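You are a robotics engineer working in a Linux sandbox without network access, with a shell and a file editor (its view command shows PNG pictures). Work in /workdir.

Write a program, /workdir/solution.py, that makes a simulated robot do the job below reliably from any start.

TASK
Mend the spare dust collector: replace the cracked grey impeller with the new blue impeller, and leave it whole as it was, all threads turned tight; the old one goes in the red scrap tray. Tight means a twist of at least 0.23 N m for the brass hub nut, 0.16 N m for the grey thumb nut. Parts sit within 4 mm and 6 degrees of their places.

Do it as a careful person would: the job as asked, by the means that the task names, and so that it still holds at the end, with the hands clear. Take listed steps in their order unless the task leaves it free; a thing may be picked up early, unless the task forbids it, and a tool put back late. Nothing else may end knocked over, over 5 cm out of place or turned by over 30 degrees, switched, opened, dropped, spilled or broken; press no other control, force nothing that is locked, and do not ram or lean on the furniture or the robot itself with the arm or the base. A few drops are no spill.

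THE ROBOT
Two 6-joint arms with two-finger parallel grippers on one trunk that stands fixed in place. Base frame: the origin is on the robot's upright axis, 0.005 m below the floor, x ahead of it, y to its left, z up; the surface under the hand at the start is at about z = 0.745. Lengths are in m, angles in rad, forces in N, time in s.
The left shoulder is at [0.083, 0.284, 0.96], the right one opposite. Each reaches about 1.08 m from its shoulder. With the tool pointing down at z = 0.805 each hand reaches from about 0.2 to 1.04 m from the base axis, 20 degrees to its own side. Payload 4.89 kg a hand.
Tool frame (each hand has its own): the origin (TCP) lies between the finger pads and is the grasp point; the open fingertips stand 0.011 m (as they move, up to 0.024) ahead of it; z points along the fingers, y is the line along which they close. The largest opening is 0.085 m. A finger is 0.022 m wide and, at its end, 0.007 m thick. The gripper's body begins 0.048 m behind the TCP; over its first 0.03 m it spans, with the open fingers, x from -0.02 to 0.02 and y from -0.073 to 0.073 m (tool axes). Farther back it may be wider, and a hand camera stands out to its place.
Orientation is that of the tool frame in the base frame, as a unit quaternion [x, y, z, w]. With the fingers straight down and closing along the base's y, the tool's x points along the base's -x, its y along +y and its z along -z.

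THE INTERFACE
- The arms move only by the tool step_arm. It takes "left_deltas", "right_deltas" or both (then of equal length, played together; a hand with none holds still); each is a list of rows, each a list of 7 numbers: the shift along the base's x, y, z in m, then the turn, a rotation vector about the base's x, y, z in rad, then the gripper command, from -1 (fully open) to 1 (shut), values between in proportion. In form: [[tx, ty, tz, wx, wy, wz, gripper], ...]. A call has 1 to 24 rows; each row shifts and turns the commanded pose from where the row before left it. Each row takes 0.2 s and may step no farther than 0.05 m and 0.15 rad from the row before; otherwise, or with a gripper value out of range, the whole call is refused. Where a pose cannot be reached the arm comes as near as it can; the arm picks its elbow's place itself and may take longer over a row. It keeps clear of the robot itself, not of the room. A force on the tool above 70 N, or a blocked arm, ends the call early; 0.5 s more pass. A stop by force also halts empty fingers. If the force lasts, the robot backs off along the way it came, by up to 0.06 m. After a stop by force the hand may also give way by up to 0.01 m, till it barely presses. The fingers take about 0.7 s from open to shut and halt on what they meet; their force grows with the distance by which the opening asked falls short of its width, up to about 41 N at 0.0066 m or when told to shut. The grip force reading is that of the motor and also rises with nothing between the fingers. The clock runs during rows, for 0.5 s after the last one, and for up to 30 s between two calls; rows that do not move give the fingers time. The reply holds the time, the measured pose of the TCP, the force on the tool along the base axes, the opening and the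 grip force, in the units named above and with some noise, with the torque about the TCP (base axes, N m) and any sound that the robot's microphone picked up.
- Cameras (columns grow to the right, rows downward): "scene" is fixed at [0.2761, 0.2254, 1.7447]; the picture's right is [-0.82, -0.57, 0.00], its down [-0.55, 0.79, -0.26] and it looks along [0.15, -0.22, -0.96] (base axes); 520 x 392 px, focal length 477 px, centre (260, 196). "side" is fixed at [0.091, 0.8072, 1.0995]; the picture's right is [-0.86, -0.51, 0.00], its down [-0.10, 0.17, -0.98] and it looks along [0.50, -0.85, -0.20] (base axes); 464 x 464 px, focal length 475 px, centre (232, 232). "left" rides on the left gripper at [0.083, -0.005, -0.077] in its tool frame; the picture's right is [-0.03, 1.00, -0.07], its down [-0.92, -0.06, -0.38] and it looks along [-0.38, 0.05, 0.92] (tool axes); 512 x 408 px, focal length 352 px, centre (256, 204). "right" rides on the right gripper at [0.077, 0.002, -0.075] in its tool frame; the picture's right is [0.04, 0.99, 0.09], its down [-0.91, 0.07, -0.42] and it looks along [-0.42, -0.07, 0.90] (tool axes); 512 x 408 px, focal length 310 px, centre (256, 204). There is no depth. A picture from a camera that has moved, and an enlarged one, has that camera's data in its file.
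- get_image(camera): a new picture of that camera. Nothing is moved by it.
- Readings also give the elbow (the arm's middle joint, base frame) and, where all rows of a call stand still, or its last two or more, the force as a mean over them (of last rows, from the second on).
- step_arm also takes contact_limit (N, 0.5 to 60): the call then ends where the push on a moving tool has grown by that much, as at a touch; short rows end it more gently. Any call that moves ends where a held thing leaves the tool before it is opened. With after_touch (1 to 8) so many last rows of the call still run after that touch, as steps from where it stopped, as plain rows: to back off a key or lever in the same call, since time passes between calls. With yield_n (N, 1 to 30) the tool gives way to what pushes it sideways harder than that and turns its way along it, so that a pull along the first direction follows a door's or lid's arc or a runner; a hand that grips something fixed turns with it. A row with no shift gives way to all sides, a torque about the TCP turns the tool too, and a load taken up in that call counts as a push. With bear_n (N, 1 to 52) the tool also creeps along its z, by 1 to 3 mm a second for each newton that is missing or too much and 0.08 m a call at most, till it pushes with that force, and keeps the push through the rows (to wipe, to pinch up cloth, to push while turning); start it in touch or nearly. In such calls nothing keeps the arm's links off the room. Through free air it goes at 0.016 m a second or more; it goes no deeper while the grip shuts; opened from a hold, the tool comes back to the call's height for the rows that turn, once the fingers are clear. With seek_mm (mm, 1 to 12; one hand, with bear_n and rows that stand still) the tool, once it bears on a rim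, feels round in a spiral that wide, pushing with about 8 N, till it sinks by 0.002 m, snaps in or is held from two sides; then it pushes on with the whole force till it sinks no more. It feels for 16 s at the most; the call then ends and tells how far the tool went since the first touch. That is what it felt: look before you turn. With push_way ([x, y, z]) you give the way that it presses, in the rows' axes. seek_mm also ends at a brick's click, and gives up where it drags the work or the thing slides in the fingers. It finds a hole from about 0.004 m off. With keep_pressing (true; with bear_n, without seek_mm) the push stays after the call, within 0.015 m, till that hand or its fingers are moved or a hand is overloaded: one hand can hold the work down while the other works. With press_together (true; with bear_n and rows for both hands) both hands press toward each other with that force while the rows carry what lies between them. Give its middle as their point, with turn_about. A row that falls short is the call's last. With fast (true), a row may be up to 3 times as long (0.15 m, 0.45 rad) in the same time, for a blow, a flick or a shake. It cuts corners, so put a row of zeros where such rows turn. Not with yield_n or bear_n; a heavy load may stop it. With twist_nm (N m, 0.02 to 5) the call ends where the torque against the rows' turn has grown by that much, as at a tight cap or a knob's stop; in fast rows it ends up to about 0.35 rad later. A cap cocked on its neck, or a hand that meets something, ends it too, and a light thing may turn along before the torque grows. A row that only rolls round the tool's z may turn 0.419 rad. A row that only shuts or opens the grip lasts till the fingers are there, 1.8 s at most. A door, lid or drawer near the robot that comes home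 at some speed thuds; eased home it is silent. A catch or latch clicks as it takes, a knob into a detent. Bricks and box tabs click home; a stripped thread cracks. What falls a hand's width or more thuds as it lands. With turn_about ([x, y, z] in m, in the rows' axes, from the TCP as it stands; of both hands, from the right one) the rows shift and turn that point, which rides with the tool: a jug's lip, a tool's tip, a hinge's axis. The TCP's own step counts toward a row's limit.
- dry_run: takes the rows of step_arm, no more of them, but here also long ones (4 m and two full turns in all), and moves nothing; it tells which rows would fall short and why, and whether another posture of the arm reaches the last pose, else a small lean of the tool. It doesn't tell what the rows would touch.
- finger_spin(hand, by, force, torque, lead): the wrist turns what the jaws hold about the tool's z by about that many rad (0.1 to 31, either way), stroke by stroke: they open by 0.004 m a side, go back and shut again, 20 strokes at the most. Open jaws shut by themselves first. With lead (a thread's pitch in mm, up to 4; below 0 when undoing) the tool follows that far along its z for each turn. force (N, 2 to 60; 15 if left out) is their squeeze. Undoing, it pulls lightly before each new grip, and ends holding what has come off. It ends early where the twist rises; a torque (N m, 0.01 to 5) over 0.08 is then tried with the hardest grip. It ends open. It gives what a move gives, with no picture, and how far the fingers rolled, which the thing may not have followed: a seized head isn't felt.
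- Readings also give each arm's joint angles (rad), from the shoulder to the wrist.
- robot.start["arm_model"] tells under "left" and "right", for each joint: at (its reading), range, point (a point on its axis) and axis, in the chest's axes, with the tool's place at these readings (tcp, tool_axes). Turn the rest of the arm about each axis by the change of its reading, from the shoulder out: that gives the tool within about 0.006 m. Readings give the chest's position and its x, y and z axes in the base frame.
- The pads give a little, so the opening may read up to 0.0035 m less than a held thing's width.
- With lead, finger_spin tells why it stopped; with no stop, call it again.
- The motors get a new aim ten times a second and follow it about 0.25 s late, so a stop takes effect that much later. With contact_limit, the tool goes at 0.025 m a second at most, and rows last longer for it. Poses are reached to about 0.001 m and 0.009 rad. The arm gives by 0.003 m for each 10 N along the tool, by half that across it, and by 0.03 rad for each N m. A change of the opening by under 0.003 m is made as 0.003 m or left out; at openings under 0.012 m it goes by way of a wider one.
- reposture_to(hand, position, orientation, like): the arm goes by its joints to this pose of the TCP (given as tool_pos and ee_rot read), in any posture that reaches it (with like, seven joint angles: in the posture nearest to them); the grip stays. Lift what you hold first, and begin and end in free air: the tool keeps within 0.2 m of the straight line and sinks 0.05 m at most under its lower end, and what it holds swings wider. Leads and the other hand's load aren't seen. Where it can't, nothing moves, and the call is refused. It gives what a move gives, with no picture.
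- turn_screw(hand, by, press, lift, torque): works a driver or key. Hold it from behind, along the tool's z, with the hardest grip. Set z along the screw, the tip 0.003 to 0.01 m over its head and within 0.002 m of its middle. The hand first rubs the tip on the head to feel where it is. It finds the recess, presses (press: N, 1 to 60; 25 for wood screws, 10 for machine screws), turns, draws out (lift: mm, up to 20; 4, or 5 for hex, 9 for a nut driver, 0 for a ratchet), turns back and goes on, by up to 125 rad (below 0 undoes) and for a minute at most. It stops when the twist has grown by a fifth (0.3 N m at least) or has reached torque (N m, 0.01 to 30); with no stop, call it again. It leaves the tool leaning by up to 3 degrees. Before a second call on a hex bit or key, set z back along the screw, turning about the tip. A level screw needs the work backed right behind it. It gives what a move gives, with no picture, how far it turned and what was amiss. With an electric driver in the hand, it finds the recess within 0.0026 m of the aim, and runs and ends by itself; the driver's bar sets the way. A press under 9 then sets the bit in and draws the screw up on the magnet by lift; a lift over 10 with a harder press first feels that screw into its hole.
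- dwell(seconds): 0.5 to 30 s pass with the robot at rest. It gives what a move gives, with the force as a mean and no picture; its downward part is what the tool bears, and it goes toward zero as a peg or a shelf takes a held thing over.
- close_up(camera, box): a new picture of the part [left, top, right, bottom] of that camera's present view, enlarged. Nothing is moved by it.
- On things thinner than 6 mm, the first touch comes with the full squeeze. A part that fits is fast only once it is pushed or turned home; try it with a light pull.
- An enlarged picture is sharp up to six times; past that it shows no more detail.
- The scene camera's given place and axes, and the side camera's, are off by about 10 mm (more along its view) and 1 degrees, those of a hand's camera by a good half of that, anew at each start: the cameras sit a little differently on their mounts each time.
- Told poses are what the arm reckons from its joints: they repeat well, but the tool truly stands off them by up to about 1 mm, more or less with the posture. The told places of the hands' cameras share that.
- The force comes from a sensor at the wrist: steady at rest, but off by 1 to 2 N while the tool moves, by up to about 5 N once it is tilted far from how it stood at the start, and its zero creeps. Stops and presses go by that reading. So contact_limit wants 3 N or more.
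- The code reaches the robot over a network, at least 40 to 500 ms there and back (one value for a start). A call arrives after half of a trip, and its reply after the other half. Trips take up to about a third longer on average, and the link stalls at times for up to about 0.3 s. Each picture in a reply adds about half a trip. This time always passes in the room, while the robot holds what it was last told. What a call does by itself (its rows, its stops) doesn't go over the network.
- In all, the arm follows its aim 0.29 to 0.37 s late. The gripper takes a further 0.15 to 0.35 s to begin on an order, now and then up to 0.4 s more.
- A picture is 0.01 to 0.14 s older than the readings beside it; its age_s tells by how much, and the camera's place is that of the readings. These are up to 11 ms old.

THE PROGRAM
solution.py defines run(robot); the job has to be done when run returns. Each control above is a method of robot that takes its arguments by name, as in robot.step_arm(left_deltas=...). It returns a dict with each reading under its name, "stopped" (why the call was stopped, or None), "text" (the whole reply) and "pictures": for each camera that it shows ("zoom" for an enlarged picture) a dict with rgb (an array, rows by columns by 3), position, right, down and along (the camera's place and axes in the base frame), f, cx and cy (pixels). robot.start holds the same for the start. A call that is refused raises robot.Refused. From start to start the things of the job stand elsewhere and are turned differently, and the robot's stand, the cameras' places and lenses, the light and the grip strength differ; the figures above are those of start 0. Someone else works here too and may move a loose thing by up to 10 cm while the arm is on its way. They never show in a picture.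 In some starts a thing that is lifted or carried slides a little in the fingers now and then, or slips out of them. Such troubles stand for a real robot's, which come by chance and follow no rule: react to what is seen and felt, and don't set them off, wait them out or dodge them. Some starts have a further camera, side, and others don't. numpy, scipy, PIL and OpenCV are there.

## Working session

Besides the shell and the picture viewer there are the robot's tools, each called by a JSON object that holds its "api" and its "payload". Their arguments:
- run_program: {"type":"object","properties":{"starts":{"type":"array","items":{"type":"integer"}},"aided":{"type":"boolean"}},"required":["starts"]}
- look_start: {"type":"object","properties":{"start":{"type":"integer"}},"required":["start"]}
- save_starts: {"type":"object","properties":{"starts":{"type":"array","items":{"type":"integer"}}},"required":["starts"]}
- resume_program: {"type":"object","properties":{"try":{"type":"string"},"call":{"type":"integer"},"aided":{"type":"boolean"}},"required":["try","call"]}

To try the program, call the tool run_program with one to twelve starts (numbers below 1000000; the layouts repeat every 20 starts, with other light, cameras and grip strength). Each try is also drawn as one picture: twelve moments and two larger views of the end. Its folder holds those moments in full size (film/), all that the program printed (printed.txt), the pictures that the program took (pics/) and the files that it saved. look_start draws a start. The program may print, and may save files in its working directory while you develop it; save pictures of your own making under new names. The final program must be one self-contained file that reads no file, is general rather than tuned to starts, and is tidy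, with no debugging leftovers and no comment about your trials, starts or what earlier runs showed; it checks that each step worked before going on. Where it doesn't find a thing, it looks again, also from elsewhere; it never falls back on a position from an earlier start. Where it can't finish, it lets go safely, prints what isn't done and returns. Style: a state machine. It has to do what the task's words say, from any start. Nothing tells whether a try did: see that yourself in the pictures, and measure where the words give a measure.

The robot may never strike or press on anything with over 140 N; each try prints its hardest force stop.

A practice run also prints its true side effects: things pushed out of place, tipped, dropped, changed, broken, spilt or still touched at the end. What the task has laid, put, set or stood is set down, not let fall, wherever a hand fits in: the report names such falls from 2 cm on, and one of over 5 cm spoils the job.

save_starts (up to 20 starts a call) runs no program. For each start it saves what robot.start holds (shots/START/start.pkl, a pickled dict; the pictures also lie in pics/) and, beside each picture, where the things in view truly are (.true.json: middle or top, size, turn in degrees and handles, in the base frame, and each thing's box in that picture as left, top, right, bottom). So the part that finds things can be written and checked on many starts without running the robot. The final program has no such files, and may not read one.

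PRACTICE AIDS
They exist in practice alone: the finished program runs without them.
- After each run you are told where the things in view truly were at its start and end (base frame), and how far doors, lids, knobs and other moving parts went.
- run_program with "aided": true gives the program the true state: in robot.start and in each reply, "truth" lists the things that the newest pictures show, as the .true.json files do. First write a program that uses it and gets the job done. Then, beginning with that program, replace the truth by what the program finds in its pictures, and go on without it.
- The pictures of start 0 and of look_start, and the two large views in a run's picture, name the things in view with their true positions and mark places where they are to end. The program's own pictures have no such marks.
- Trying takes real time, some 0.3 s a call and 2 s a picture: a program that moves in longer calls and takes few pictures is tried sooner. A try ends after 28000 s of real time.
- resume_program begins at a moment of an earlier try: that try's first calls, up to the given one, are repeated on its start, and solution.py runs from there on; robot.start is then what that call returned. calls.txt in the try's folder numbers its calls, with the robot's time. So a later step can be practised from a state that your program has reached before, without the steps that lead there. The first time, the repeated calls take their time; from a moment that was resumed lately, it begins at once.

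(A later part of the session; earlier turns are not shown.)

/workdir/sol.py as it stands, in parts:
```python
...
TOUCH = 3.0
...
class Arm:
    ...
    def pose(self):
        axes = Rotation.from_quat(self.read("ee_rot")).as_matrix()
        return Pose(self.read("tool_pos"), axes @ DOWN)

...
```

{"api": "run_program", "payload": {"starts": [40,42,47,53], "aided": true}}

```text
start 40: the program ran to its end; ended at 440 s after 265 calls; force stops 0; side effects: none; picture: runs/010_start40/film.png
truly, at the start (base frame, m): spare dust collector case middle [0.53, 0.168, 0.797], turned -41.0 degrees; blue impeller middle [0.35, -0.072, 0.755], turned 127.0 degrees; fan guard middle [0.53, 0.168, 0.817], turned -41.0 degrees; pleated filter cassette middle [0.53, 0.168, 0.828], turned -41.0 degrees; padded grille middle [0.53, 0.168, 0.839], turned -41.0 degrees; grey thumb nut middle [0.475, 0.216, 0.845], turned -41.0 degrees; grey thumb nut middle [0.585, 0.12, 0.845], turned -41.0 degrees; red scrap tray top [0.491, -0.174, 0.749], turned 61.0 degrees; red scrap tray middle [0.491, -0.174, 0.761], turned -119.0 degrees; leaflet middle [0.79, -0.033, 0.885], turned -92.0 degrees
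truly, at the end (base frame, m): spare dust collector case middle [0.53, 0.168, 0.797], turned -41.0 degrees; blue impeller middle [0.35, -0.072, 0.755], turned 127.0 degrees; fan guard middle [0.53, 0.168, 0.817], turned -41.0 degrees; pleated filter cassette middle [0.53, 0.168, 0.828], turned -41.0 degrees; padded grille middle [0.681, 0.331, 0.765], turned -41.0 degrees; grey thumb nut middle [0.4, 0.05, 0.751], turned -43.0 degrees; grey thumb nut middle [0.359, 0.199, 0.751], turned -65.0 degrees; red scrap tray top [0.491, -0.174, 0.749], turned 61.0 degrees
Giving up: too many tries to take off the grille

start 42: the program ran to its end; ended at 88 s after 48 calls; force stops 0; side effects: none; picture: runs/010_start42/film.png
truly, at the start (base frame, m): spare dust collector case middle [0.518, 0.125, 0.785], turned -99.0 degrees; blue impeller middle [0.493, -0.042, 0.743], turned 65.0 degrees; fan guard middle [0.518, 0.125, 0.805], turned -99.0 degrees; pleated filter cassette middle [0.518, 0.125, 0.816], turned -99.0 degrees; padded grille middle [0.518, 0.125, 0.827], turned -99.0 degrees; grey thumb nut middle [0.53, 0.198, 0.834], turned -99.0 degrees; grey thumb nut middle [0.506, 0.052, 0.834], turned -99.0 degrees; red scrap tray top [0.603, -0.236, 0.737], turned 72.0 degrees; small spray bottle middle [0.663, 0.571, 0.845], turned -168.0 degrees; red scrap tray middle [0.603, -0.236, 0.747], turned -108.0 degrees; polish remover bottle middle [0.924, 0.522, 0.801], turned -21.0 degrees; leaflet middle [0.787, 0.178, 0.87], turned -93.0 degrees; bag of cotton pads middle [0.893, -0.259, 0.833], turned -24.0 degrees
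truly, at the end (base frame, m): spare dust collector case middle [0.518, 0.125, 0.785], turned -99.0 degrees; blue impeller middle [0.493, -0.042, 0.743], turned 65.0 degrees; fan guard middle [0.518, 0.125, 0.805], turned -99.0 degrees; pleated filter cassette middle [0.518, 0.125, 0.816], turned -99.0 degrees; padded grille middle [0.518, 0.125, 0.827], turned -99.0 degrees; grey thumb nut middle [0.53, 0.198, 0.834], turned -99.0 degrees; grey thumb nut middle [0.506, 0.052, 0.834], turned -99.0 degrees; red scrap tray top [0.603, -0.236, 0.737], turned 72.0 degrees
Giving up: there is no room on the table for the fan guard

start 47: the program ran to its end; ended at 467 s after 281 calls; force stops 0; side effects: none; picture: runs/010_start47/film.png
truly, at the start (base frame, m): spare dust collector case middle [0.603, 0.147, 0.799], turned -125.0 degrees; blue impeller middle [0.486, -0.26, 0.754], turned 10.0 degrees; fan guard middle [0.603, 0.147, 0.82], turned -125.0 degrees; pleated filter cassette middle [0.603, 0.147, 0.831], turned -125.0 degrees; padded grille middle [0.603, 0.147, 0.843], turned -125.0 degrees; grey thumb nut middle [0.648, 0.21, 0.85], turned -125.0 degrees; grey thumb nut middle [0.559, 0.083, 0.85], turned -125.0 degrees; red scrap tray top [0.669, -0.241, 0.748], turned 80.0 degrees; red scrap tray middle [0.669, -0.241, 0.759], turned -100.0 degrees; leaflet middle [0.883, -0.035, 0.884], turned -89.0 degrees; polish remover bottle middle [0.745, -0.473, 0.812], turned 2.0 degrees
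truly, at the end (base frame, m): spare dust collector case middle [0.606, 0.147, 0.799], turned -124.0 degrees; blue impeller middle [0.486, -0.26, 0.754], turned 10.0 degrees; fan guard middle [0.606, 0.147, 0.82], turned -124.0 degrees; pleated filter cassette middle [0.606, 0.146, 0.831], turned -124.0 degrees; padded grille middle [0.691, 0.348, 0.764], turned -125.0 degrees; grey thumb nut middle [0.409, 0.149, 0.75], turned 153.0 degrees; grey thumb nut middle [0.409, 0.08, 0.75], turned -165.0 degrees; red scrap tray top [0.669, -0.241, 0.748], turned 80.0 degrees
Setback: the grille sticks
Giving up: too many tries to take off the grille

start 53: the program ran to its end; ended at 1743 s after 1052 calls; force stops 0; side effects: none; picture: runs/010_start53/film.png
truly, at the start (base frame, m): spare dust collector case middle [0.546, 0.069, 0.802], turned -70.0 degrees; blue impeller middle [0.366, 0.079, 0.758], turned -170.0 degrees; fan guard middle [0.546, 0.069, 0.823], turned -70.0 degrees; pleated filter cassette middle [0.546, 0.069, 0.834], turned -70.0 degrees; padded grille middle [0.546, 0.069, 0.846], turned -70.0 degrees; grey thumb nut middle [0.52, 0.141, 0.853], turned -70.0 degrees; grey thumb nut middle [0.572, -0.004, 0.853], turned -70.0 degrees; red scrap tray top [0.493, -0.142, 0.751], turned 100.0 degrees; red scrap tray middle [0.493, -0.142, 0.762], turned -80.0 degrees; polish remover bottle middle [0.581, 0.276, 0.816], turned -72.0 degrees; leaflet middle [0.795, 0.136, 0.88], turned -83.0 degrees
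truly, at the end (base frame, m): spare dust collector case middle [0.547, 0.067, 0.802], turned -69.0 degrees; blue impeller middle [0.548, 0.07, 0.782], turned 66.0 degrees; fan guard middle [0.547, 0.068, 0.823], turned -69.0 degrees; pleated filter cassette middle [0.547, 0.069, 0.834], turned -69.0 degrees; padded grille middle [0.546, 0.068, 0.846], turned -68.0 degrees; grey thumb nut middle [0.519, 0.139, 0.853], turned -81.0 degrees; grey thumb nut middle [0.574, -0.004, 0.853], turned -78.0 degrees; cracked grey impeller middle [0.493, -0.145, 0.762], turned -68.0 degrees; red scrap tray top [0.493, -0.142, 0.751], turned 100.0 degrees
Setback: the grille does not go onto its seat
The dust collector is mended.
```

```bash
cd /workdir; grep -E "^(STATE|Setback|twists)" runs/010_start53/log.txt | cut -c1-330
```

```text
STATE survey take off first thumb nut t=0 call=0 cpu=0
STATE measure_unit take off first thumb nut t=13 call=7 cpu=2
STATE chart_table take off first thumb nut t=54 call=27 cpu=11
STATE inspect take off first thumb nut t=85 call=46 cpu=19
STATE unscrew take off first thumb nut t=99 call=49 cpu=20
STATE lay_down take off first thumb nut t=198 call=94 cpu=20
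STATE inspect take off first thumb nut t=210 call=100 cpu=20
STATE inspect take off second thumb nut t=212 call=102 cpu=20
STATE unscrew take off second thumb nut t=216 call=105 cpu=20
STATE lay_down take off second thumb nut t=306 call=144 cpu=20
STATE inspect take off second thumb nut t=317 call=150 cpu=20
STATE inspect take off grille t=319 call=152 cpu=20
STATE pick_up take off grille t=326 call=157 cpu=20
STATE lay_down take off grille t=338 call=164 cpu=20
STATE inspect take off grille t=348 call=170 cpu=20
STATE inspect take off filter t=350 call=172 cpu=20
STATE pick_up take off filter t=357 call=176 cpu=21
STATE lay_down take off filter t=366 call=183 cpu=21
STATE inspect take off filter t=376 call=189 cpu=21
STATE inspect take off fan guard t=379 call=192 cpu=21
STATE pick_up take off fan guard t=384 call=195 cpu=21
STATE lay_down take off fan guard t=394 call=201 cpu=21
STATE inspect take off fan guard t=406 call=207 cpu=21
STATE inspect take off hub nut t=408 call=209 cpu=21
STATE unscrew take off hub nut t=417 call=214 cpu=21
STATE lay_down take off hub nut t=508 call=253 cpu=21
STATE inspect take off hub nut t=522 call=259 cpu=21
STATE inspect scrap cracked impeller t=524 call=262 cpu=21
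STATE pick_up scrap cracked impeller t=531 call=267 cpu=21
STATE scrap scrap cracked impeller t=545 call=276 cpu=22
STATE lay_down scrap cracked impeller t=551 call=280 cpu=22
STATE inspect scrap cracked impeller t=558 call=284 cpu=22
STATE inspect fit blue impeller t=560 call=286 cpu=22
STATE pick_up fit blue impeller t=564 call=289 cpu=22
STATE insert fit blue impeller t=574 call=296 cpu=22
STATE inspect fit blue impeller t=618 call=331 cpu=22
STATE inspect fit hub nut t=620 call=333 cpu=22
STATE pick_up fit hub nut t=627 call=338 cpu=22
STATE insert fit hub nut t=639 call=347 cpu=22
STATE screw_down fit hub nut t=656 call=361 cpu=23
STATE tighten fit hub nut t=729 call=388 cpu=23
twists [ 0.    0.02  0.02  0.02  0.02  0.    0.02  0.    0.02  0.02  0.02  0.02  0.02  0.03  0.    0.02  0.03  0.02  0.02  0.03  0.02  0.02  0.03  0.02  0.02  0.02  0.04  0.02  0.03  0.03  0.02  0.02  0.03
STATE inspect fit hub nut t=891 call=498 cpu=23
STATE inspect fit fan guard t=896 call=503 cpu=23
STATE pick_up fit fan guard t=904 call=508 cpu=23
STATE insert fit fan guard t=912 call=514 cpu=23
STATE inspect fit fan guard t=933 call=527 cpu=23
STATE inspect fit filter t=934 call=529 cpu=23
STATE pick_up fit filter t=939 call=532 cpu=24
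STATE insert fit filter t=947 call=538 cpu=24
STATE inspect fit filter t=965 call=551 cpu=24
STATE inspect fit grille t=967 call=553 cpu=24
STATE pick_up fit grille t=974 call=557 cpu=24
STATE insert fit grille t=982 call=563 cpu=24
Setback: the grille does not go onto its seat
STATE recover fit grille t=1136 call=676 cpu=24
STATE lay_down fit grille t=1140 call=677 cpu=24
STATE inspect fit grille t=1149 call=683 cpu=24
STATE pick_up fit grille t=1151 call=685 cpu=25
STATE insert fit grille t=1162 call=693 cpu=25
STATE inspect fit grille t=1176 call=702 cpu=25
STATE inspect fit second thumb nut t=1178 call=704 cpu=25
STATE pick_up fit second thumb nut t=1186 call=709 cpu=25
STATE insert fit second thumb nut t=1198 call=718 cpu=25
STATE screw_down fit second thumb nut t=1214 call=731 cpu=25
STATE tighten fit second thumb nut t=1275 call=754 cpu=25
twists [ 0.    0.02  0.    0.02  0.   -0.01  0.02  0.   -0.01  0.02 -0.02  0.02  0.    0.02 -0.01 -0.02  0.    0.02  0.    0.    0.02  0.02  0.02  0.02  0.02  0.   -0.01  0.02  0.    0.    0.02  0.02  0.02
STATE inspect fit second thumb nut t=1413 call=844 cpu=25
STATE screw_down fit second thumb nut t=1418 call=848 cpu=26
STATE tighten fit second thumb nut t=1438 call=862 cpu=26
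twists [ 0.   -0.11 -0.02  0.06  0.06  0.04  0.22  0.26  0.09  0.18  0.16  0.28  0.3   0.29  0.32]
STATE inspect fit second thumb nut t=1510 call=914 cpu=26
STATE inspect fit first thumb nut t=1514 call=918 cpu=26
STATE pick_up fit first thumb nut t=1518 call=921 cpu=26
STATE insert fit first thumb nut t=1528 call=928 cpu=26
STATE screw_down fit first thumb nut t=1544 call=941 cpu=26
STATE tighten fit first thumb nut t=1620 call=970 cpu=26
twists [ 0.    0.02 -0.01  0.02  0.01  0.    0.02  0.01  0.03  0.02  0.01  0.02  0.02  0.01  0.02  0.01  0.03  0.03  0.02  0.    0.02  0.03  0.01  0.01  0.02  0.01  0.02  0.01  0.02  0.02  0.01  0.02  0.01
STATE inspect fit first thumb nut t=1733 call=1046 cpu=26
STATE retreat  t=1737 call=1050 cpu=26
```

```bash
cd /workdir; cat > seg.sh <<'E'
#!/bin/bash
# seg.sh run_dir first_call last_call [width]
awk -v a=$2 -v b=$3 '/^  #[0-9]+/{n=substr($1,2)+0} n>=a && n<=b' runs/$1/log.txt | sed -E "s/ step l / /; s/, /,/g; s/'contact_limit': /cl/; s/stopped in row ([0-9]+) \(left hand\): the force on the tool changed by as much as was asked.*/TOUCH \1/; s/; the commanded pose.*//" | cut -c1-${4:-210}
E
chmod +x seg.sh; n=$(grep -m1 "STATE insert fit blue" runs/010_start53/log.txt | sed -E 's/.*call=([0-9]+).*/\1/'); ./seg.sh 010_start53 $((n-14)) $((n+22))
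```

```text
  #282 555 n1 d[0.0,0.0,-13.0] w0.00  [0.4909,-0.1411,0.7991] y-17.1 t0.2 F [0.0,0.3,-0.6] T [-0.03,0.0,0.01] g 0.0332 42.4 
  #283 557 n7 d[0.0,0.0,-20.0] w0.00 {cl3.0} [0.4911,-0.1416,0.7874] y-17.1 t0.2 F [-0.2,0.0,0.9] T [0.04,-0.02,-0.01] g 0.0332 42.6 TOUCH 6
  #284 558 n1 d[0.0,0.0,0.0] w0.00  [0.4911,-0.1416,0.7874] y-17.1 t0.2 F [-0.2,0.2,0.3] T [0.0,-0.02,0.0] g 0.044 0.0 
STATE inspect scrap cracked impeller t=558 call=284 cpu=22
  #285 560 n4 d[0.4,0.2,119.5] w-0.00  [0.4915,-0.1412,0.9072] y-17.2 t0.3 F [-0.2,0.3,0.0] T [-0.02,-0.01,-0.03] g 0.044 0.1 
  #286 pic left
      T cracked grey impeller [0.493,-0.145,0.762] -68.0 0 [0.751,0.773]
    fit cracked impeller #286 dof3 [ 0.4919 -0.1415  0.7517] yaw -67.6 tilt 0.0 sc 1.050 sup 0.94 paint 1.00 share 1.00 moved [ 0.2 -0.1  0. ]
STATE inspect fit blue impeller t=560 call=286 cpu=22
  #287 562 n2 d[0.0,0.0,0.0] w0.45  [0.4913,-0.1413,0.9067] y8.5 t0.4 F [0.1,-0.5,-0.6] T [0.09,0.03,-0.02] g 0.044 0.2 
  #288 564 n7 d[-123.2,221.0,-4.2] w0.19  [0.3678,0.0793,0.9025] y19.2 t0.2 F [-0.4,-0.4,0.5] T [0.08,-0.06,0.0] g 0.044 0.1 
  #289 pic left
    fit blue impeller #289 dof3 [0.368  0.079  0.7477] yaw 46.3 tilt 0.0 sc 1.050 sup 0.94 paint 1.00 share 1.00 moved [-0.3 -0.6  0. ]
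STATE pick_up fit blue impeller t=564 call=289 cpu=22
  #290 566 n3 d[-0.3,-0.6,-70.0] w-0.00  [0.3676,0.0795,0.8327] y19.2 t0.1 F [-0.5,0.2,0.2] T [0.0,-0.06,0.02] g 0.044 0.1 
  #291 pic left
    fit blue impeller #291 dof3 [0.3678 0.0789 0.7477] yaw 46.3 tilt 0.0 sc 1.050 sup 0.88 paint 1.00 share 0.96 moved [-0.2 -0.2  0. ]
  #292 568 n1 d[-0.2,-0.2,-35.2] w-0.00  [0.3679,0.079,0.7975] y19.2 t0.3 F [-0.3,0.3,0.5] T [-0.02,-0.04,0.0] g 0.044 0.1 
  #293 569 n4 d[0.0,0.0,-14.8] w-0.00 {cl3.0} [0.368,0.0787,0.7826] y19.2 t0.1 F [-0.4,0.6,0.6] T [-0.07,-0.05,0.01] g 0.044 0.1 
  #294 570 n1 d[0.0,0.0,0.0] w0.00  [0.3681,0.0787,0.7827] y19.2 t0.1 F [-0.4,0.8,0.6] T [-0.09,-0.04,0.01] g 0.044 0.1 
  #295 573 n1 d[0.0,0.0,0.0] w0.00  [0.3681,0.0787,0.7828] y19.2 t0.1 F [-0.5,0.8,0.8] T [-0.1,-0.05,0.0] g 0.0332 42.6 
  #296 574 n2 d[0.0,0.0,6.0] w0.00 {cl7} [0.3677,0.079,0.7885] y19.2 t0.2 F [-0.5,-0.1,-0.1] T [0.05,-0.04,0.0] g 0.0332 42.8 
STATE insert fit blue impeller t=574 call=296 cpu=22
  #297 575 n3 d[0.0,0.0,118.3] w0.00  [0.3676,0.0789,0.9067] y19.2 t0.2 F [0.1,-0.3,-1.0] T [0.05,0.03,-0.02] g 0.0332 43.0 
  #298 578 n6 d[176.4,-9.6,0.0] w-0.77  [0.5444,0.0692,0.9072] y-25.2 t0.5 F [0.1,0.2,-0.8] T [-0.03,0.02,0.0] g 0.0332 43.1 
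  #299 579 n2 d[0.0,0.0,-44.7] w-0.00  [0.5442,0.0693,0.8619] y-25.0 t0.6 F [-0.1,0.7,-0.3] T [-0.07,-0.02,0.0] g 0.0332 42.2 
  #300 pic left
      T blue impeller [0.542,0.071,0.837] 146.0 0 [0.826,0.849]
    fit blue impeller #300 dof6 [0.5437 0.0696 0.8265] yaw 1.8 tilt 0.4 sc 1.050 sup 0.75 paint 1.00 share 0.69 moved [-0.1 -0.  -0.3]
    fit blue impeller #300 dof3 [0.5434 0.0698 0.8268] yaw 2.0 tilt 0.5 sc 1.050 sup 0.74 paint 1.00 share 0.69 moved [-0.3  0.1  0. ]
    fit case #300 dof3 [0.5447 0.0705 0.7477] yaw -70.3 tilt 0.0 sc 1.050 sup 0.60 paint 1.00 share 0.72 moved [0.7 0.8 0. ]
  #301 pic zoom
  #302 581 n1 d[1.1,0.7,-22.0] w-0.00  [0.5454,0.0702,0.84] y-25.4 t0.5 F [-0.2,-0.3,0.0] T [0.04,-0.03,-0.01] g 0.0332 43.1 
  #303 583 n13 d[0.0,0.0,-37.5] w0.00 {cl3.0} [0.545,0.0698,0.8355] y-25.5 t0.5 F [-0.5,-0.7,-0.1] T [0.08,-0.03,-0.03] g 0.0332 42.4 TOUCH 4
  #304 584 n1 d[0.0,0.0,4.9] w0.00  [0.5452,0.0699,0.8409] y-25.5 t0.5 F [-0.5,0.4,-1.0] T [-0.04,-0.06,-0.03] g 0.0332 43.2 
  #305 585 n1 d[1.3,0.2,0.0] w0.01  [0.5464,0.07,0.8407] y-25.1 t0.3 F [-0.5,0.2,-0.4] T [-0.02,-0.07,-0.01] g 0.0332 42.8 
  #306 586 n13 d[0.0,0.0,-37.5] w0.00 {cl3.0} [0.5467,0.0703,0.8369] y-25.1 t0.2 F [-0.2,-0.1,1.0] T [0.01,-0.05,0.0] g 0.0332 42.5 TOUCH 4
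  #307 588 n1 d[0.0,0.0,3.5] w0.00  [0.5466,0.0703,0.84] y-25.1 t0.2 F [-0.1,-0.6,-0.4] T [0.08,0.03,-0.03] g 0.0332 42.6 
  #308 589 n1 d[-0.9,0.7,0.0] w-0.00  [0.5454,0.0709,0.8409] y-25.1 t0.2 F [0.2,-0.4,-0.3] T [0.05,0.05,-0.03] g 0.0332 42.6 
  #309 590 n1 d[0.3,0.1,-0.3] w-0.00  [0.5462,0.0713,0.8407] y-25.0 t0.5 F [-0.4,0.0,-0.6] T [0.02,-0.04,-0.01] g 0.0332 42.8 
  #310 591 n1 d[-0.3,-0.2,-0.2] w-0.00  [0.5455,0.0708,0.8397] y-25.1 t0.4 F [0.1,0.2,0.0] T [-0.02,0.03,-0.01] g 0.0332 42.6 
  #311 592 n1 d[0.2,0.1,0.5] w-0.00  [0.5454,0.0707,0.8407] y-25.5 t0.5 F [0.3,-0.1,-0.4] T [0.02,0.05,-0.02] g 0.0332 42.5 
  #312 593 n1 d[0.3,0.2,-0.2] w0.00  [0.5463,0.0713,0.8405] y-25.1 t0.2 F [-0.5,-0.1,0.4] T [0.03,-0.07,-0.02] g 0.0332 42.3 
  #313 594 n1 d[-0.4,-0.2,-0.1] w-0.00  [0.5454,0.0709,0.8404] y-25.1 t0.2 F [-0.6,-0.1,0.2] T [0.02,-0.08,-0.03] g 0.0332 42.5 
  #314 596 n13 d[0.0,0.0,-37.5] w0.00 {cl3.0} [0.5451,0.0702,0.8361] y-25.1 t0.0 F [0.0,-0.2,0.1] T [-0.02,0.03,0.0] g 0.0332 42.6 TOUCH 4
  #315 597 n1 d[0.0,0.0,4.3] w0.00  [0.5459,0.0707,0.8405] y-25.0 t0.1 F [-0.5,0.3,-0.6] T [-0.04,-0.08,-0.02] g 0.0332 43.1 
  #316 598 n1 d[-0.4,0.8,0.0] w-0.00  [0.5459,0.0715,0.8403] y-25.1 t0.1 F [-0.2,0.0,-0.6] T [0.02,-0.03,-0.01] g 0.0332 42.7 
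  #317 599 n1 d[-0.9,-0.4,0.1] w-0.00  [0.5449,0.071,0.8413] y-25.5 t0.4 F [-0.1,0.5,-0.5] T [-0.05,-0.01,-0.02] g 0.0332 42.9 
  #318 600 n1 d[-0.2,-0.0,-0.6] w0.00  [0.5444,0.0714,0.8397] y-25.1 t0.0 F [0.3,0.2,-0.5] T [-0.02,0.04,-0.02] g 0.0332 42.7 
```

```bash
cd /workdir
./seg.sh 010_start53 262 275 | grep -E "fit|T [a-z]|STATE"; ./seg.sh 010_start53 319 361 | grep -E "fit|T [a-z]|STATE|TOUCH"; ./seg.sh 010_start53 498 702 | grep -E "fit|T [a-z]|STATE|TOUCH"
```

```text
      T spare dust collector case [0.545,0.069,0.802] -70.0 0 [0.747,0.857]
      T brass hub nut [0.35,-0.119,0.753] -88.0 0 [0.747,0.759]
    fit hub nut #262 dof3 [ 0.3502 -0.1193  0.7477] yaw -40.3 tilt 0.0 sc 1.050 sup 0.83 paint 0.93 share 1.00 moved [-1.1  0.7  0. ]
STATE inspect scrap cracked impeller t=524 call=262 cpu=21
    fit case #267 dof3 [0.544  0.0696 0.7477] yaw -70.0 tilt 0.0 sc 1.050 sup 0.77 paint 1.00 share 0.88 moved [-0.8 -0.   0. ]
    fit cracked impeller #267 dof3 [0.5443 0.0691 0.7719] yaw -69.8 tilt 0.0 sc 1.050 sup 0.87 paint 1.00 share 1.00 moved [ 0.2 -0.5  0. ]
STATE pick_up scrap cracked impeller t=531 call=267 cpu=21
    fit cracked impeller #269 dof3 [0.544  0.0693 0.7719] yaw -69.9 tilt 0.0 sc 1.050 sup 0.82 paint 1.00 share 0.96 moved [-0.2  0.2  0. ]
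  #322 605 n13 d[0.0,0.0,-37.5] w0.00 {cl3.0} [0.5443,0.0709,0.8364] y-25.0 t0.1 F [0.1,-0.5,0.1] T [-0.04,0.03,0.01] g 0.0332 43.0 TOUCH 4
  #330 616 n13 d[0.0,0.0,-37.5] w0.00 {cl3.0} [0.5444,0.0694,0.8067] y-25.5 t0.5 F [-0.5,0.1,0.6] T [0.0,-0.07,-0.01] g 0.0332 43.1 TOUCH 13
STATE inspect fit blue impeller t=618 call=331 cpu=22
      T blue impeller [0.543,0.071,0.782] 145.0 0 [0.771,0.793]
    fit case #333 dof3 [0.544  0.0697 0.7477] yaw -70.0 tilt 0.0 sc 1.050 sup 0.78 paint 1.00 share 0.89 moved [-0.8 -0.7  0. ]
    fit blue impeller #333 dof3 [0.5441 0.0697 0.7719] yaw 1.4 tilt 0.0 sc 1.050 sup 0.91 paint 1.00 share 1.00 moved [1.1 0.8 0. ]
STATE inspect fit hub nut t=620 call=333 cpu=22
    fit hub nut #338 dof3 [ 0.3501 -0.1191  0.7477] yaw -40.3 tilt 0.0 sc 1.050 sup 0.83 paint 0.93 share 1.00 moved [-0.1  0.2  0. ]
STATE pick_up fit hub nut t=627 call=338 cpu=22
    fit hub nut #340 dof3 [ 0.3502 -0.119   0.7477] yaw -40.3 tilt 0.0 sc 1.050 sup 0.79 paint 0.93 share 1.00 moved [0.2 0.1 0. ]
STATE insert fit hub nut t=639 call=347 cpu=22
      T brass hub nut [0.544,0.069,0.833] -87.0 0 [0.827,0.839]
    fit hub nut #352 dof6 [0.5456 0.0692 0.8249] yaw -39.9 tilt 1.9 sc 1.050 sup 0.91 paint 0.86 share 0.69 moved [ 2.  -0.6 -2.4]
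    fit hub nut #352 dof3 [0.5438 0.0696 0.8273] yaw -39.9 tilt 0.3 sc 1.050 sup 0.62 paint 0.79 share 0.67 moved [ 0.2 -0.2  0. ]
    fit case #351 dof3 [0.5451 0.0703 0.7477] yaw -70.2 tilt 0.0 sc 1.050 sup 0.57 paint 1.00 share 0.62 moved [1.1 0.5 0. ]
  #361 656 n4 d[0.0,0.0,-9.8] w0.00 {cl3.0} [0.5474,0.0676,0.8264] y143.4 t3.0 F [-0.4,-0.3,0.3] T [0.02,0.0,0.0] g 0.0236 42.7 TOUCH 4
STATE screw_down fit hub nut t=656 call=361 cpu=23
STATE inspect fit hub nut t=891 call=498 cpu=23
      T spare dust collector case [0.547,0.068,0.802] -70.0 0 [0.747,0.857]
      T blue impeller [0.549,0.071,0.782] 65.0 0 [0.771,0.793]
      T brass hub nut [0.547,0.068,0.799] -91.0 0 [0.793,0.804]
    fit case #503 dof3 [0.5458 0.069  0.7477] yaw -69.6 tilt 0.0 sc 1.050 sup 0.76 paint 1.00 share 0.78 moved [ 0.8 -1.3  0. ]
    fit hub nut #503 dof3 [0.5456 0.0685 0.7932] yaw -69.6 tilt 0.0 sc 1.050 sup 0.98 paint 0.67 share 0.75 moved [-0.3 -0.5  0. ]
    fit hub nut #503 dof3 [0.5424 0.0698 0.7995] yaw -69.6 tilt 0.0 sc 1.050 sup 0.68 paint 0.67 share 1.00 moved [-3.4  0.8  0. ]
STATE inspect fit fan guard t=896 call=503 cpu=23
    fit fan guard #508 dof3 [0.6105 0.4294 0.7477] yaw -70.0 tilt 0.0 sc 1.050 sup 0.92 paint 1.00 share 0.97 moved [ 0.1 -0.2  0. ]
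STATE pick_up fit fan guard t=904 call=508 cpu=23
    fit fan guard #510 dof3 [0.6104 0.4293 0.7477] yaw -69.9 tilt 0.0 sc 1.050 sup 0.76 paint 1.00 share 0.82 moved [-0.1 -0.1  0. ]
STATE insert fit fan guard t=912 call=514 cpu=23
      T fan guard [0.546,0.069,0.888] -69.0 0 [0.881,0.895]
    fit fan guard #518 dof6 [0.5459 0.0691 0.881 ] yaw -69.4 tilt 0.7 sc 1.050 sup 0.92 paint 1.00 share 0.42 moved [-0.1  0.3 -1. ]
    fit fan guard #518 dof3 [0.5457 0.0686 0.882 ] yaw -69.3 tilt 0.2 sc 1.050 sup 0.57 paint 1.00 share 0.42 moved [-0.3 -0.2 -0. ]
    fit case #518 dof3 [0.5455 0.0678 0.7477] yaw -69.7 tilt 0.0 sc 1.050 sup 0.84 paint 1.00 share 0.14 moved [-0.3 -1.2  0. ]
  #526 931 n16 d[0.0,0.0,-47.3] w-0.00 {cl3.0} [0.5471,0.0689,0.8422] y20.1 t0.2 F [-0.1,0.3,-0.3] T [-0.05,-0.08,0.0] g 0.01 43.5 TOUCH 16
STATE inspect fit fan guard t=933 call=527 cpu=23
    fit fan guard #529 dof3 [0.5464 0.0692 0.816 ] yaw -69.9 tilt 0.3 sc 1.050 sup 0.91 paint 1.00 share 0.96 moved [0.1 0.3 0. ]
    fit fan guard #529 dof3 [0.5464 0.0692 0.8166] yaw -69.9 tilt 0.0 sc 1.050 sup 0.89 paint 1.00 share 0.96 moved [-0.  0.  0.]
STATE inspect fit filter t=934 call=529 cpu=23
    fit filter #532 dof3 [ 0.6899 -0.1894  0.7477] yaw -69.6 tilt 0.0 sc 1.050 sup 1.00 paint 1.00 share 1.00 moved [-0.1 -0.1  0. ]
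STATE pick_up fit filter t=939 call=532 cpu=24
    fit filter #534 dof3 [ 0.6899 -0.1892  0.7477] yaw -69.7 tilt 0.0 sc 1.050 sup 0.97 paint 1.00 share 0.84 moved [0.  0.2 0. ]
STATE insert fit filter t=947 call=538 cpu=24
      T pleated filter cassette [0.546,0.069,0.863] -70.0 1 [0.853,0.873]
    fit filter #542 dof6 [0.5456 0.0694 0.8537] yaw -69.8 tilt 0.4 sc 1.050 sup 0.99 paint 1.00 share 0.58 moved [-0.   0.4 -1.2]
    fit filter #542 dof3 [0.545  0.07   0.8549] yaw -69.8 tilt 0.4 sc 1.050 sup 0.71 paint 0.93 share 0.57 moved [-0.7  0.9 -0. ]
    fit fan guard #542 dof3 [0.5458 0.0697 0.8166] yaw -69.9 tilt 0.0 sc 1.050 sup 0.77 paint 1.00 share 0.17 moved [-0.5  0.5  0. ]
  #550 964 n4 d[0.0,0.0,-11.2] w-0.00 {cl3.0} [0.5462,0.0697,0.8587] y20.1 t1.0 F [-0.4,0.5,-0.1] T [-0.02,-0.06,0.0] g 0.01 43.0 TOUCH 4
STATE inspect fit filter t=965 call=551 cpu=24
      T pleated filter cassette [0.546,0.07,0.834] -70.0 0 [0.825,0.843]
    fit fan guard #553 dof3 [0.5464 0.069  0.8166] yaw -69.9 tilt 0.0 sc 1.050 sup 0.93 paint 0.79 share 0.45 moved [ 0.  -0.2  0. ]
    fit filter #553 dof3 [0.5464 0.0697 0.8254] yaw -69.9 tilt 0.0 sc 1.050 sup 1.00 paint 1.00 share 1.00 moved [0.3 0.4 0. ]
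STATE inspect fit grille t=967 call=553 cpu=24
    fit grille #557 dof3 [0.4302 0.2896 0.7477] yaw -70.3 tilt 0.0 sc 1.050 sup 0.98 paint 1.00 share 0.98 moved [-0.1 -0.1  0. ]
STATE pick_up fit grille t=974 call=557 cpu=24
    fit grille #559 dof3 [0.4301 0.2898 0.7477] yaw -70.3 tilt 0.0 sc 1.050 sup 0.99 paint 1.00 share 0.73 moved [-0.1  0.2  0. ]
STATE insert fit grille t=982 call=563 cpu=24
      T padded grille [0.547,0.069,0.897] -70.0 0 [0.876,0.918]
    fit grille #567 dof6 [0.5468 0.0693 0.8788] yaw -69.6 tilt 5.0 sc 1.050 sup 0.88 paint 1.00 share 0.34 moved [ 1.1  0.7 -3.3]
    fit grille #567 dof3 [0.5436 0.0699 0.8821] yaw -67.9 tilt 0.4 sc 1.050 sup 0.41 paint 0.80 share 0.33 moved [-2.   1.3 -0. ]
    fit fan guard #567 dof3 [0.5464 0.069  0.8166] yaw -69.9 tilt 0.0 sc 1.050 sup 0.00 paint 0.00 share 0.00 moved [0. 0. 0.]
  #572 995 n13 d[0.0,0.0,-38.3] w0.00 {cl3.0} [0.4992,0.0512,0.8899] y-69.5 t4.5 F [0.0,0.3,-0.9] T [0.0,0.02,-0.02] g 0.0296 42.9 TOUCH 10
  #580 1005 n13 d[0.0,0.0,-38.3] w0.00 {cl3.0} [0.4996,0.0505,0.8943] y-69.5 t4.3 F [0.3,1.0,-0.7] T [-0.11,0.05,0.01] g 0.0296 42.8 TOUCH 9
  #586 1014 n13 d[0.0,0.0,-38.3] w0.00 {cl3.0} [0.4996,0.0524,0.8944] y-69.5 t4.4 F [0.2,0.2,-0.3] T [-0.01,0.08,-0.02] g 0.0296 42.5 TOUCH 9
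  #593 1023 n13 d[0.0,0.0,-38.3] w0.00 {cl3.0} [0.4992,0.0517,0.8945] y-69.7 t4.6 F [0.7,-0.4,-1.4] T [-0.08,0.06,-0.06] g 0.0296 42.7 TOUCH 9
  #600 1033 n13 d[0.0,0.0,-38.3] w0.00 {cl3.0} [0.4982,0.0513,0.894] y-69.5 t4.4 F [0.5,0.4,-1.1] T [-0.05,0.09,-0.04] g 0.0296 42.6 TOUCH 9
  #603 1038 n13 d[0.0,0.0,-38.3] w0.00 {cl3.0} [0.4988,0.0504,0.8893] y-69.5 t4.5 F [0.3,0.7,-1.4] T [-0.07,0.07,-0.02] g 0.0296 42.8 TOUCH 11
  #611 1049 n13 d[0.0,0.0,-38.3] w0.00 {cl3.0} [0.4999,0.0501,0.8947] y-69.5 t4.6 F [0.4,0.7,-1.1] T [-0.07,0.08,-0.01] g 0.0296 42.7 TOUCH 9
  #619 1060 n13 d[0.0,0.0,-38.3] w0.00 {cl3.0} [0.5018,0.0507,0.8948] y-70.0 t4.9 F [-0.3,0.1,-0.1] T [0.0,-0.03,-0.02] g 0.0296 42.5 TOUCH 9
  #627 1070 n13 d[0.0,0.0,-38.3] w0.00 {cl3.0} [0.5012,0.0528,0.8942] y-69.5 t4.3 F [-0.3,1.0,-0.7] T [-0.12,-0.03,0.0] g 0.0296 42.7 TOUCH 9
  #635 1080 n13 d[0.0,0.0,-38.3] w0.00 {cl3.0} [0.4993,0.0536,0.8953] y-69.4 t4.5 F [0.3,0.6,-0.5] T [-0.12,0.05,0.0] g 0.0296 42.7 TOUCH 9
  #643 1091 n13 d[0.0,0.0,-38.3] w0.00 {cl3.0} [0.4975,0.0532,0.8952] y-69.5 t4.5 F [-0.5,0.7,0.2] T [-0.09,-0.05,-0.01] g 0.0296 43.1 TOUCH 9
  #651 1102 n13 d[0.0,0.0,-38.3] w0.00 {cl3.0} [0.4975,0.0511,0.8894] y-69.6 t4.8 F [0.3,-0.8,-0.7] T [-0.07,-0.01,-0.08] g 0.0296 43.1 TOUCH 10
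  #659 1114 n13 d[0.0,0.0,-38.3] w0.00 {cl3.0} [0.4978,0.0495,0.8874] y-69.5 t4.0 F [0.5,0.5,0.4] T [-0.06,-0.07,0.0] g 0.0296 42.1 TOUCH 12
  #667 1124 n13 d[0.0,0.0,-38.3] w0.00 {cl3.0} [0.4987,0.0488,0.8941] y-69.4 t4.4 F [0.3,0.8,-1.4] T [-0.09,0.06,-0.02] g 0.0296 43.2 TOUCH 9
  #675 1135 n13 d[0.0,0.0,-38.3] w0.00 {cl3.0} [0.5001,0.0494,0.894] y-69.9 t4.2 F [0.0,1.2,-0.5] T [-0.09,0.07,0.02] g 0.0296 43.0 TOUCH 9
STATE recover fit grille t=1136 call=676 cpu=24
STATE lay_down fit grille t=1140 call=677 cpu=24
  #682 1148 n7 d[0.0,0.0,-20.0] w0.00 {cl3.0} [0.3838,0.2723,0.8111] y-69.9 t4.8 F [-0.1,0.3,-0.7] T [-0.03,0.0,-0.01] g 0.0296 42.4 TOUCH 3
STATE inspect fit grille t=1149 call=683 cpu=24
      T blue impeller [0.548,0.071,0.782] 65.0 0 [0.771,0.793]
      T padded grille [0.431,0.289,0.768] -70.0 0 [0.747,0.788]
    fit grille #685 dof3 [0.4309 0.2898 0.7477] yaw -69.9 tilt 0.0 sc 1.050 sup 0.99 paint 1.00 share 0.98 moved [ 0.5 -0.   0. ]
STATE pick_up fit grille t=1151 call=685 cpu=25
    fit grille #687 dof3 [0.4307 0.2898 0.7477] yaw -69.9 tilt 0.0 sc 1.050 sup 0.98 paint 1.00 share 0.74 moved [-0.1  0.   0. ]
STATE insert fit grille t=1162 call=693 cpu=25
      T padded grille [0.547,0.068,0.902] -70.0 0 [0.881,0.923]
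    fit grille #697 dof6 [0.5475 0.0687 0.8816] yaw -69.9 tilt 0.3 sc 1.050 sup 0.88 paint 1.00 share 0.33 moved [ 1.5 -0.1 -0.1]
    fit grille #697 dof3 [0.5475 0.0687 0.8817] yaw -70.0 tilt 0.0 sc 1.050 sup 0.94 paint 1.00 share 0.33 moved [ 1.5 -0.   0. ]
    fit fan guard #697 dof3 [0.5464 0.069  0.8166] yaw -69.9 tilt 0.0 sc 1.050 sup 0.00 paint 0.00 share 0.00 moved [0. 0. 0.]
  #701 1174 n13 d[0.0,0.0,-38.3] w0.00 {cl3.0} [0.4954,0.0495,0.8726] y-69.2 t0.2 F [-0.4,0.6,-0.1] T [-0.07,-0.13,0.0] g 0.0296 42.6 TOUCH 13
STATE inspect fit grille t=1176 call=702 cpu=25
```

```bash
cd /workdir; ./seg.sh 010_start53 353 395 175 | sed -E 's/stopped in row ([0-9]+).*/STOP \1/'; grep -A3 "^twists" runs/010_start53/log.txt | grep -vE "^ +#|STATE|^--" | tr -s ' \n' ' ' | sed 's/0\././g'; echo;  ./seg.sh 010_start53 490 498 175
```

```text
  #353 pic zoom
  #354 648 n8 d[0.0,0.0,0.0] w2.93  [0.5435,0.0698,0.8528] y143.5 t0.2 F [-0.7,0.0,-0.5] T [0.01,-0.08,0.0] g 0.0236 42.6 
  #355 649 n1 d[4.4,-0.7,-19.7] w0.00  [0.5476,0.0689,0.8337] y143.4 t2.8 F [-0.4,-0.2,0.0] T [0.02,-0.05,0.0] g 0.0236 43.3 
  #356 650 n1 d[0.3,-0.1,-0.1] w-0.00  [0.5476,0.0689,0.8335] y143.4 t2.8 F [-0.4,0.0,0.3] T [0.0,-0.05,0.01] g 0.0236 43.2 
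  #357 651 n1 d[0.3,-0.1,0.0] w-0.00  [0.5476,0.0688,0.8335] y143.4 t2.5 F [-0.5,0.4,0.4] T [-0.06,-0.08,0.0] g 0.0236 42.0 
  #358 652 n1 d[0.3,-0.0,0.0] w-0.00  [0.5485,0.0692,0.8332] y143.4 t2.8 F [-0.5,-0.2,0.0] T [0.04,-0.07,0.01] g 0.0236 42.4 
  #359 654 n1 d[-0.3,-0.3,0.2] w-0.00  [0.5486,0.0692,0.8333] y143.4 t2.8 F [-0.6,-0.2,-0.1] T [0.04,-0.08,0.0] g 0.0236 42.6 
  #360 655 n1 d[-0.4,-0.3,0.1] w-0.00  [0.5476,0.0677,0.8332] y143.4 t2.9 F [0.0,0.0,0.0] T [0.03,0.01,0.01] g 0.0236 42.2 
  #361 656 n4 d[0.0,0.0,-9.8] w0.00 {cl3.0} [0.5474,0.0676,0.8264] y143.4 t3.0 F [-0.4,-0.3,0.3] T [0.02,0.0,0.0] g 0.0236 42.7 TOUCH 4
STATE screw_down fit hub nut t=656 call=361 cpu=23
  #362 658 n1 d[0.0,0.0,-2.0] w0.00  [0.5471,0.0674,0.826] y143.4 t3.0 F [-2.3,-0.4,4.2] T [0.02,0.0,0.01] g 0.0236 42.6 
  #363 662 n15 d[0.0,0.0,-0.9] w-5.79 {'twist_nm': 0.12} [0.5474,0.0685,0.8227] y171.5 t2.8 F [-2.5,2.5,-0.2] T [0.11,-0.29,0.01] g 0.0236 42.7 
  #364 664 n1 d[0.0,0.0,0.0] w0.00  [0.5475,0.0683,0.8228] y170.9 t2.8 F [-0.4,0.1,0.1] T [-0.01,-0.07,0.0] g 0.034 0.1 
  #365 668 n15 d[0.0,0.0,2.0] w5.79  [0.5479,0.0677,0.8252] y143.4 t2.8 F [-0.6,0.1,0.2] T [-0.01,-0.11,-0.01] g 0.034 0.1 
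  #366 669 n1 d[0.0,0.0,0.0] w0.00  [0.5478,0.0679,0.8243] y143.4 t2.7 F [0.0,0.4,-0.1] T [-0.03,0.0,0.02] g 0.0232 43.4 
  #367 670 n1 d[0.0,0.0,-2.0] w0.00  [0.5478,0.0679,0.8243] y143.4 t2.8 F [-0.3,0.5,2.4] T [-0.03,0.03,0.02] g 0.0232 42.4 
  #368 675 n15 d[0.0,0.0,-0.9] w-5.79 {'twist_nm': 0.12} [0.5481,0.0682,0.8224] y170.9 t2.8 F [-1.2,0.2,3.7] T [0.14,-0.23,0.02] g 0.0232 42.5 
  #369 676 n1 d[0.0,0.0,0.0] w0.00  [0.548,0.0682,0.8215] y170.9 t2.8 F [-0.5,-0.3,0.6] T [0.03,-0.08,-0.01] g 0.0344 0.2 
  #370 680 n15 d[0.0,0.0,2.0] w5.79  [0.548,0.0686,0.8227] y143.4 t2.8 F [0.1,0.7,0.2] T [-0.09,0.0,0.0] g 0.0344 0.0 
  #371 682 n1 d[0.0,0.0,0.0] w0.00  [0.5476,0.0682,0.8227] y143.5 t2.8 F [-0.4,0.3,0.4] T [-0.08,0.01,-0.01] g 0.0236 42.8 
  #372 683 n1 d[0.0,0.0,-2.0] w0.00  [0.5476,0.0682,0.8227] y143.5 t2.8 F [-1.3,0.9,5.1] T [-0.05,0.04,-0.01] g 0.0236 42.7 
  #373 689 n15 d[0.0,0.0,-0.9] w-5.79 {'twist_nm': 0.12} [0.5475,0.0682,0.8209] y171.3 t2.9 F [-0.7,1.0,5.6] T [0.29,-0.03,0.01] g 0.0236 42.4 
  #374 691 n1 d[0.0,0.0,0.0] w0.00  [0.5474,0.0682,0.8209] y171.2 t2.8 F [0.1,0.1,0.4] T [0.01,0.0,-0.01] g 0.0344 0.0 
  #375 695 n15 d[0.0,0.0,2.0] w5.79  [0.5481,0.0683,0.8208] y143.5 t2.7 F [-0.6,0.0,0.2] T [0.02,-0.08,-0.02] g 0.0344 0.0 
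  #376 696 n1 d[0.0,0.0,0.0] w0.00  [0.5477,0.0679,0.8209] y143.3 t2.7 F [-0.7,-0.2,0.1] T [-0.04,-0.04,-0.02] g 0.0236 42.4 
  #377 698 n1 d[0.0,0.0,-2.0] w0.00  [0.5477,0.0679,0.8209] y143.3 t2.7 F [-1.6,1.0,4.9] T [-0.06,-0.01,-0.02] g 0.0236 42.7 
  #378 704 n15 d[0.0,0.0,-0.9] w-5.79 {'twist_nm': 0.12} [0.548,0.0684,0.8191] y171.3 t2.8 F [-1.7,0.7,4.3] T [0.14,-0.17,0.03] g 0.0236 42.2 
  #379 706 n1 d[0.0,0.0,0.0] w0.00  [0.548,0.0683,0.8191] y171.3 t2.8 F [-0.3,-0.1,0.4] T [0.03,-0.06,0.0] g 0.034 0.0 
  #380 710 n15 d[0.0,0.0,2.0] w5.79  [0.5474,0.068,0.8186] y143.6 t2.6 F [-0.5,0.2,0.1] T [-0.04,-0.06,0.01] g 0.034 0.1 
  #381 712 n1 d[0.0,0.0,0.0] w0.00  [0.5478,0.068,0.8189] y143.5 t2.6 F [-1.2,-0.8,0.2] T [-0.1,-0.02,0.0] g 0.0236 42.8 
  #382 713 n1 d[0.0,0.0,-2.0] w0.00  [0.5478,0.068,0.8189] y143.5 t2.6 F [-2.0,0.7,4.6] T [-0.11,0.0,0.0] g 0.0236 43.0 
  #383 719 n15 d[0.0,0.0,-0.9] w-5.79 {'twist_nm': 0.12} [0.5479,0.0683,0.8175] y171.3 t2.7 F [-2.5,2.0,5.3] T [0.03,-0.23,0.0] g 0.0236 42.6 
  #384 721 n1 d[0.0,0.0,0.0] w0.00  [0.5479,0.0683,0.8175] y171.2 t2.7 F [-0.1,0.5,0.4] T [-0.06,-0.01,-0.02] g 0.0344 0.1 
  #385 725 n15 d[0.0,0.0,2.0] w5.79  [0.5481,0.0683,0.8167] y143.6 t2.9 F [-0.3,0.4,-0.4] T [-0.07,-0.04,-0.02] g 0.0344 0.1 
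  #386 727 n1 d[0.0,0.0,0.0] w0.00  [0.5476,0.0681,0.8173] y143.5 t2.9 F [0.2,0.4,1.3] T [-0.08,0.07,-0.01] g 0.0236 43.5 
  #387 728 n1 d[0.0,0.0,-2.0] w0.00  [0.5476,0.0681,0.8173] y143.5 t2.9 F [-0.8,1.0,4.8] T [-0.08,0.06,-0.02] g 0.0236 42.4 
  #388 729 n24 d[0.0,0.0,-0.7] w-4.63 {'twist_nm': 0.12} [0.5472,0.0677,0.8172] y123.1 t2.8 F [-0.3,0.7,1.1] T [0.02,-0.07,-0.04] g 0.0236 42.5 STOP 3
STATE tighten fit hub nut t=729 call=388 cpu=23
  #389 731 n1 d[0.0,0.0,0.0] w0.00  [0.5472,0.0677,0.8173] y123.1 t2.8 F [-0.2,0.0,0.4] T [0.0,-0.04,0.01] g 0.034 0.0 
  #390 732 n1 d[0.0,0.0,0.0] w0.35  [0.5473,0.0678,0.8173] y143.4 t2.7 F [-0.4,0.1,0.0] T [0.01,-0.07,0.01] g 0.034 0.2 
  #391 733 n3 d[0.0,0.0,2.7] w0.00  [0.5469,0.0682,0.8204] y143.3 t0.2 F [0.1,-0.3,0.0] T [0.07,0.03,0.0] g 0.034 0.0 
  #392 735 dwel l n1 d[0.0,0.0,0.0] w0.00 {'seconds': 0.5} [0.5469,0.0681,0.8204] y143.3 t0.2 F [-0.2,-0.3,-0.2] T [0.04,-0.03,-0.01] g 0.034 0.0 
  #393 736 n1 d[0.0,0.0,0.0] w0.00  [0.5471,0.0684,0.8204] y143.3 t0.2 F [1.0,1.5,-0.2] T [0.04,-0.01,0.0] g 0.0236 42.7 
  #394 737 n1 d[0.0,0.0,-5.0] w0.00  [0.5472,0.0684,0.8204] y143.3 t0.3 F [-3.8,5.3,12.0] T [0.08,0.03,-0.02] g 0.0236 43.1 
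  #395 739 n3 d[0.0,0.0,0.0] w-0.07  [0.5471,0.0684,0.8204] y139.5 t0.3 F [-4.6,5.9,14.9] T [-0.01,0.04,0.02] g 0.0236 42.6 
twists [ . .02 .02 .02 .02 . .02 . .02 .02 .02 .02 .02 .03 . .02 .03 .02 .02 .03 .02 .02 .03 .02 .02 .02 .04 .02 .03 .03 .02 .02 .03 .03 .02 .02 .04 .02 .02 .02 .02 .02 -. .02 . .02 .02 -.02 .02 .02 .02 .02 . -. .02 .02 . .02 .02 -.02 .02 .02 . .03 .06 .04 .15 .12 .12 .18 .19 .19 .2 .32 .34 .43] twists [ . .02 . .02 . -.01 .02 . -.01 .02 -.02 .02 . .02 -.01 -.02 . .02 . . .02 .02 .02 .02 .02 . -.01 .02 . . .02 .02 .02 . . . . -.01 .02 . .02 -.01 . . .02 . .02 .02 . . .02 .02 . . .02 .02 -.01 -.01 -.01 -.01 -.01 . -.01 . -.01 -.01 -.01 .02 . . . .02 . .02 -.01 . .02 . .02 -.01 . . -.02] twists [ . -.11 -.02 .06 .06 .04 .22 .26 .09 .18 .16 .28 .3 .29 .32] twists [ . .02 -.01 .02 .01 . .02 .01 .03 .02 .01 .02 .02 .01 .02 .01 .03 .03 .02 . .02 .03 .01 .01 .02 .01 .02 .01 .02 .02 .01 .02 .01 .01 .05 .03 .14 -.05 .16 .07 .04 -.17 .09 -.01 .08 .17 .3 .33] 
  #490 879 dwel l n1 d[0.0,0.0,0.0] w0.00 {'seconds': 0.5} [0.5466,0.0685,0.8173] y-152.7 t0.4 F [-1.3,2.6,5.3] T [0.3,-0.15,0.25] g 0.0236 43.2 
  #491 880 dwel l n1 d[0.0,0.0,0.0] w0.00 {'seconds': 0.5} [0.5467,0.0685,0.8172] y-152.9 t0.3 F [-3.6,4.7,7.0] T [-0.43,-0.37,0.11] g 0.0236 43.2 
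  #492 882 dwel l n1 d[0.0,0.0,0.0] w0.00 {'seconds': 0.5} [0.5467,0.0685,0.8171] y-153.1 t0.3 F [-2.9,4.5,8.4] T [0.44,0.36,0.45] g 0.0236 43.0 
  #493 883 n3 d[0.0,0.0,0.0] w-0.07  [0.5462,0.0684,0.8171] y-156.1 t0.1 F [-6.0,4.3,7.5] T [-0.04,0.04,0.71] g 0.0236 42.7 
  #494 884 dwel l n1 d[0.0,0.0,0.0] w0.00 {'seconds': 0.5} [0.5463,0.0684,0.8171] y-156.7 t0.2 F [-4.9,3.6,8.0] T [0.35,0.31,0.53] g 0.0236 42.8 
  #495 886 dwel l n1 d[0.0,0.0,0.0] w0.00 {'seconds': 0.5} [0.5463,0.0683,0.817] y-157.0 t0.3 F [-5.9,4.8,9.0] T [0.06,0.35,0.45] g 0.0236 42.6 
  #496 887 dwel l n1 d[0.0,0.0,0.0] w0.00 {'seconds': 0.5} [0.5463,0.0684,0.8169] y-157.2 t0.2 F [-4.9,4.9,5.1] T [-0.58,-0.34,0.0] g 0.0236 42.4 
twists [ 0.    0.02  0.02  0.02  0.02  0.    0.02  0.    0.02  0.02  0.02  0.02  0.02  0.03  0.    0.02  0.03  0.02  0.02  0.03  0.02  0.02  0.03  0.02  0.02  0.02  0.04  0.02
  0.03  0.02  0.02  0.04  0.02  0.02  0.02  0.02  0.02 -0.    0.02  0.    0.02  0.02 -0.02  0.02  0.02  0.02  0.02  0.   -0.    0.02  0.02  0.    0.02  0.02 -0.02  0.02  0.02 
  0.15  0.12  0.12  0.18  0.19  0.19  0.2   0.32  0.34  0.43]
  #497 888 n1 d[0.0,0.0,5.0] w0.03  [0.5465,0.0675,0.817] y-156.3 t0.3 F [-4.4,2.2,-0.2] T [-0.4,-0.18,-0.32] g 0.0236 42.5 
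  #498 891 n1 d[0.0,0.0,0.0] w0.00  [0.5467,0.0675,0.817] y-156.0 t0.2 F [-0.2,0.8,-0.1] T [-0.09,-0.02,-0.03] g 0.034 0.0 
STATE inspect fit hub nut t=891 call=498 cpu=23
```

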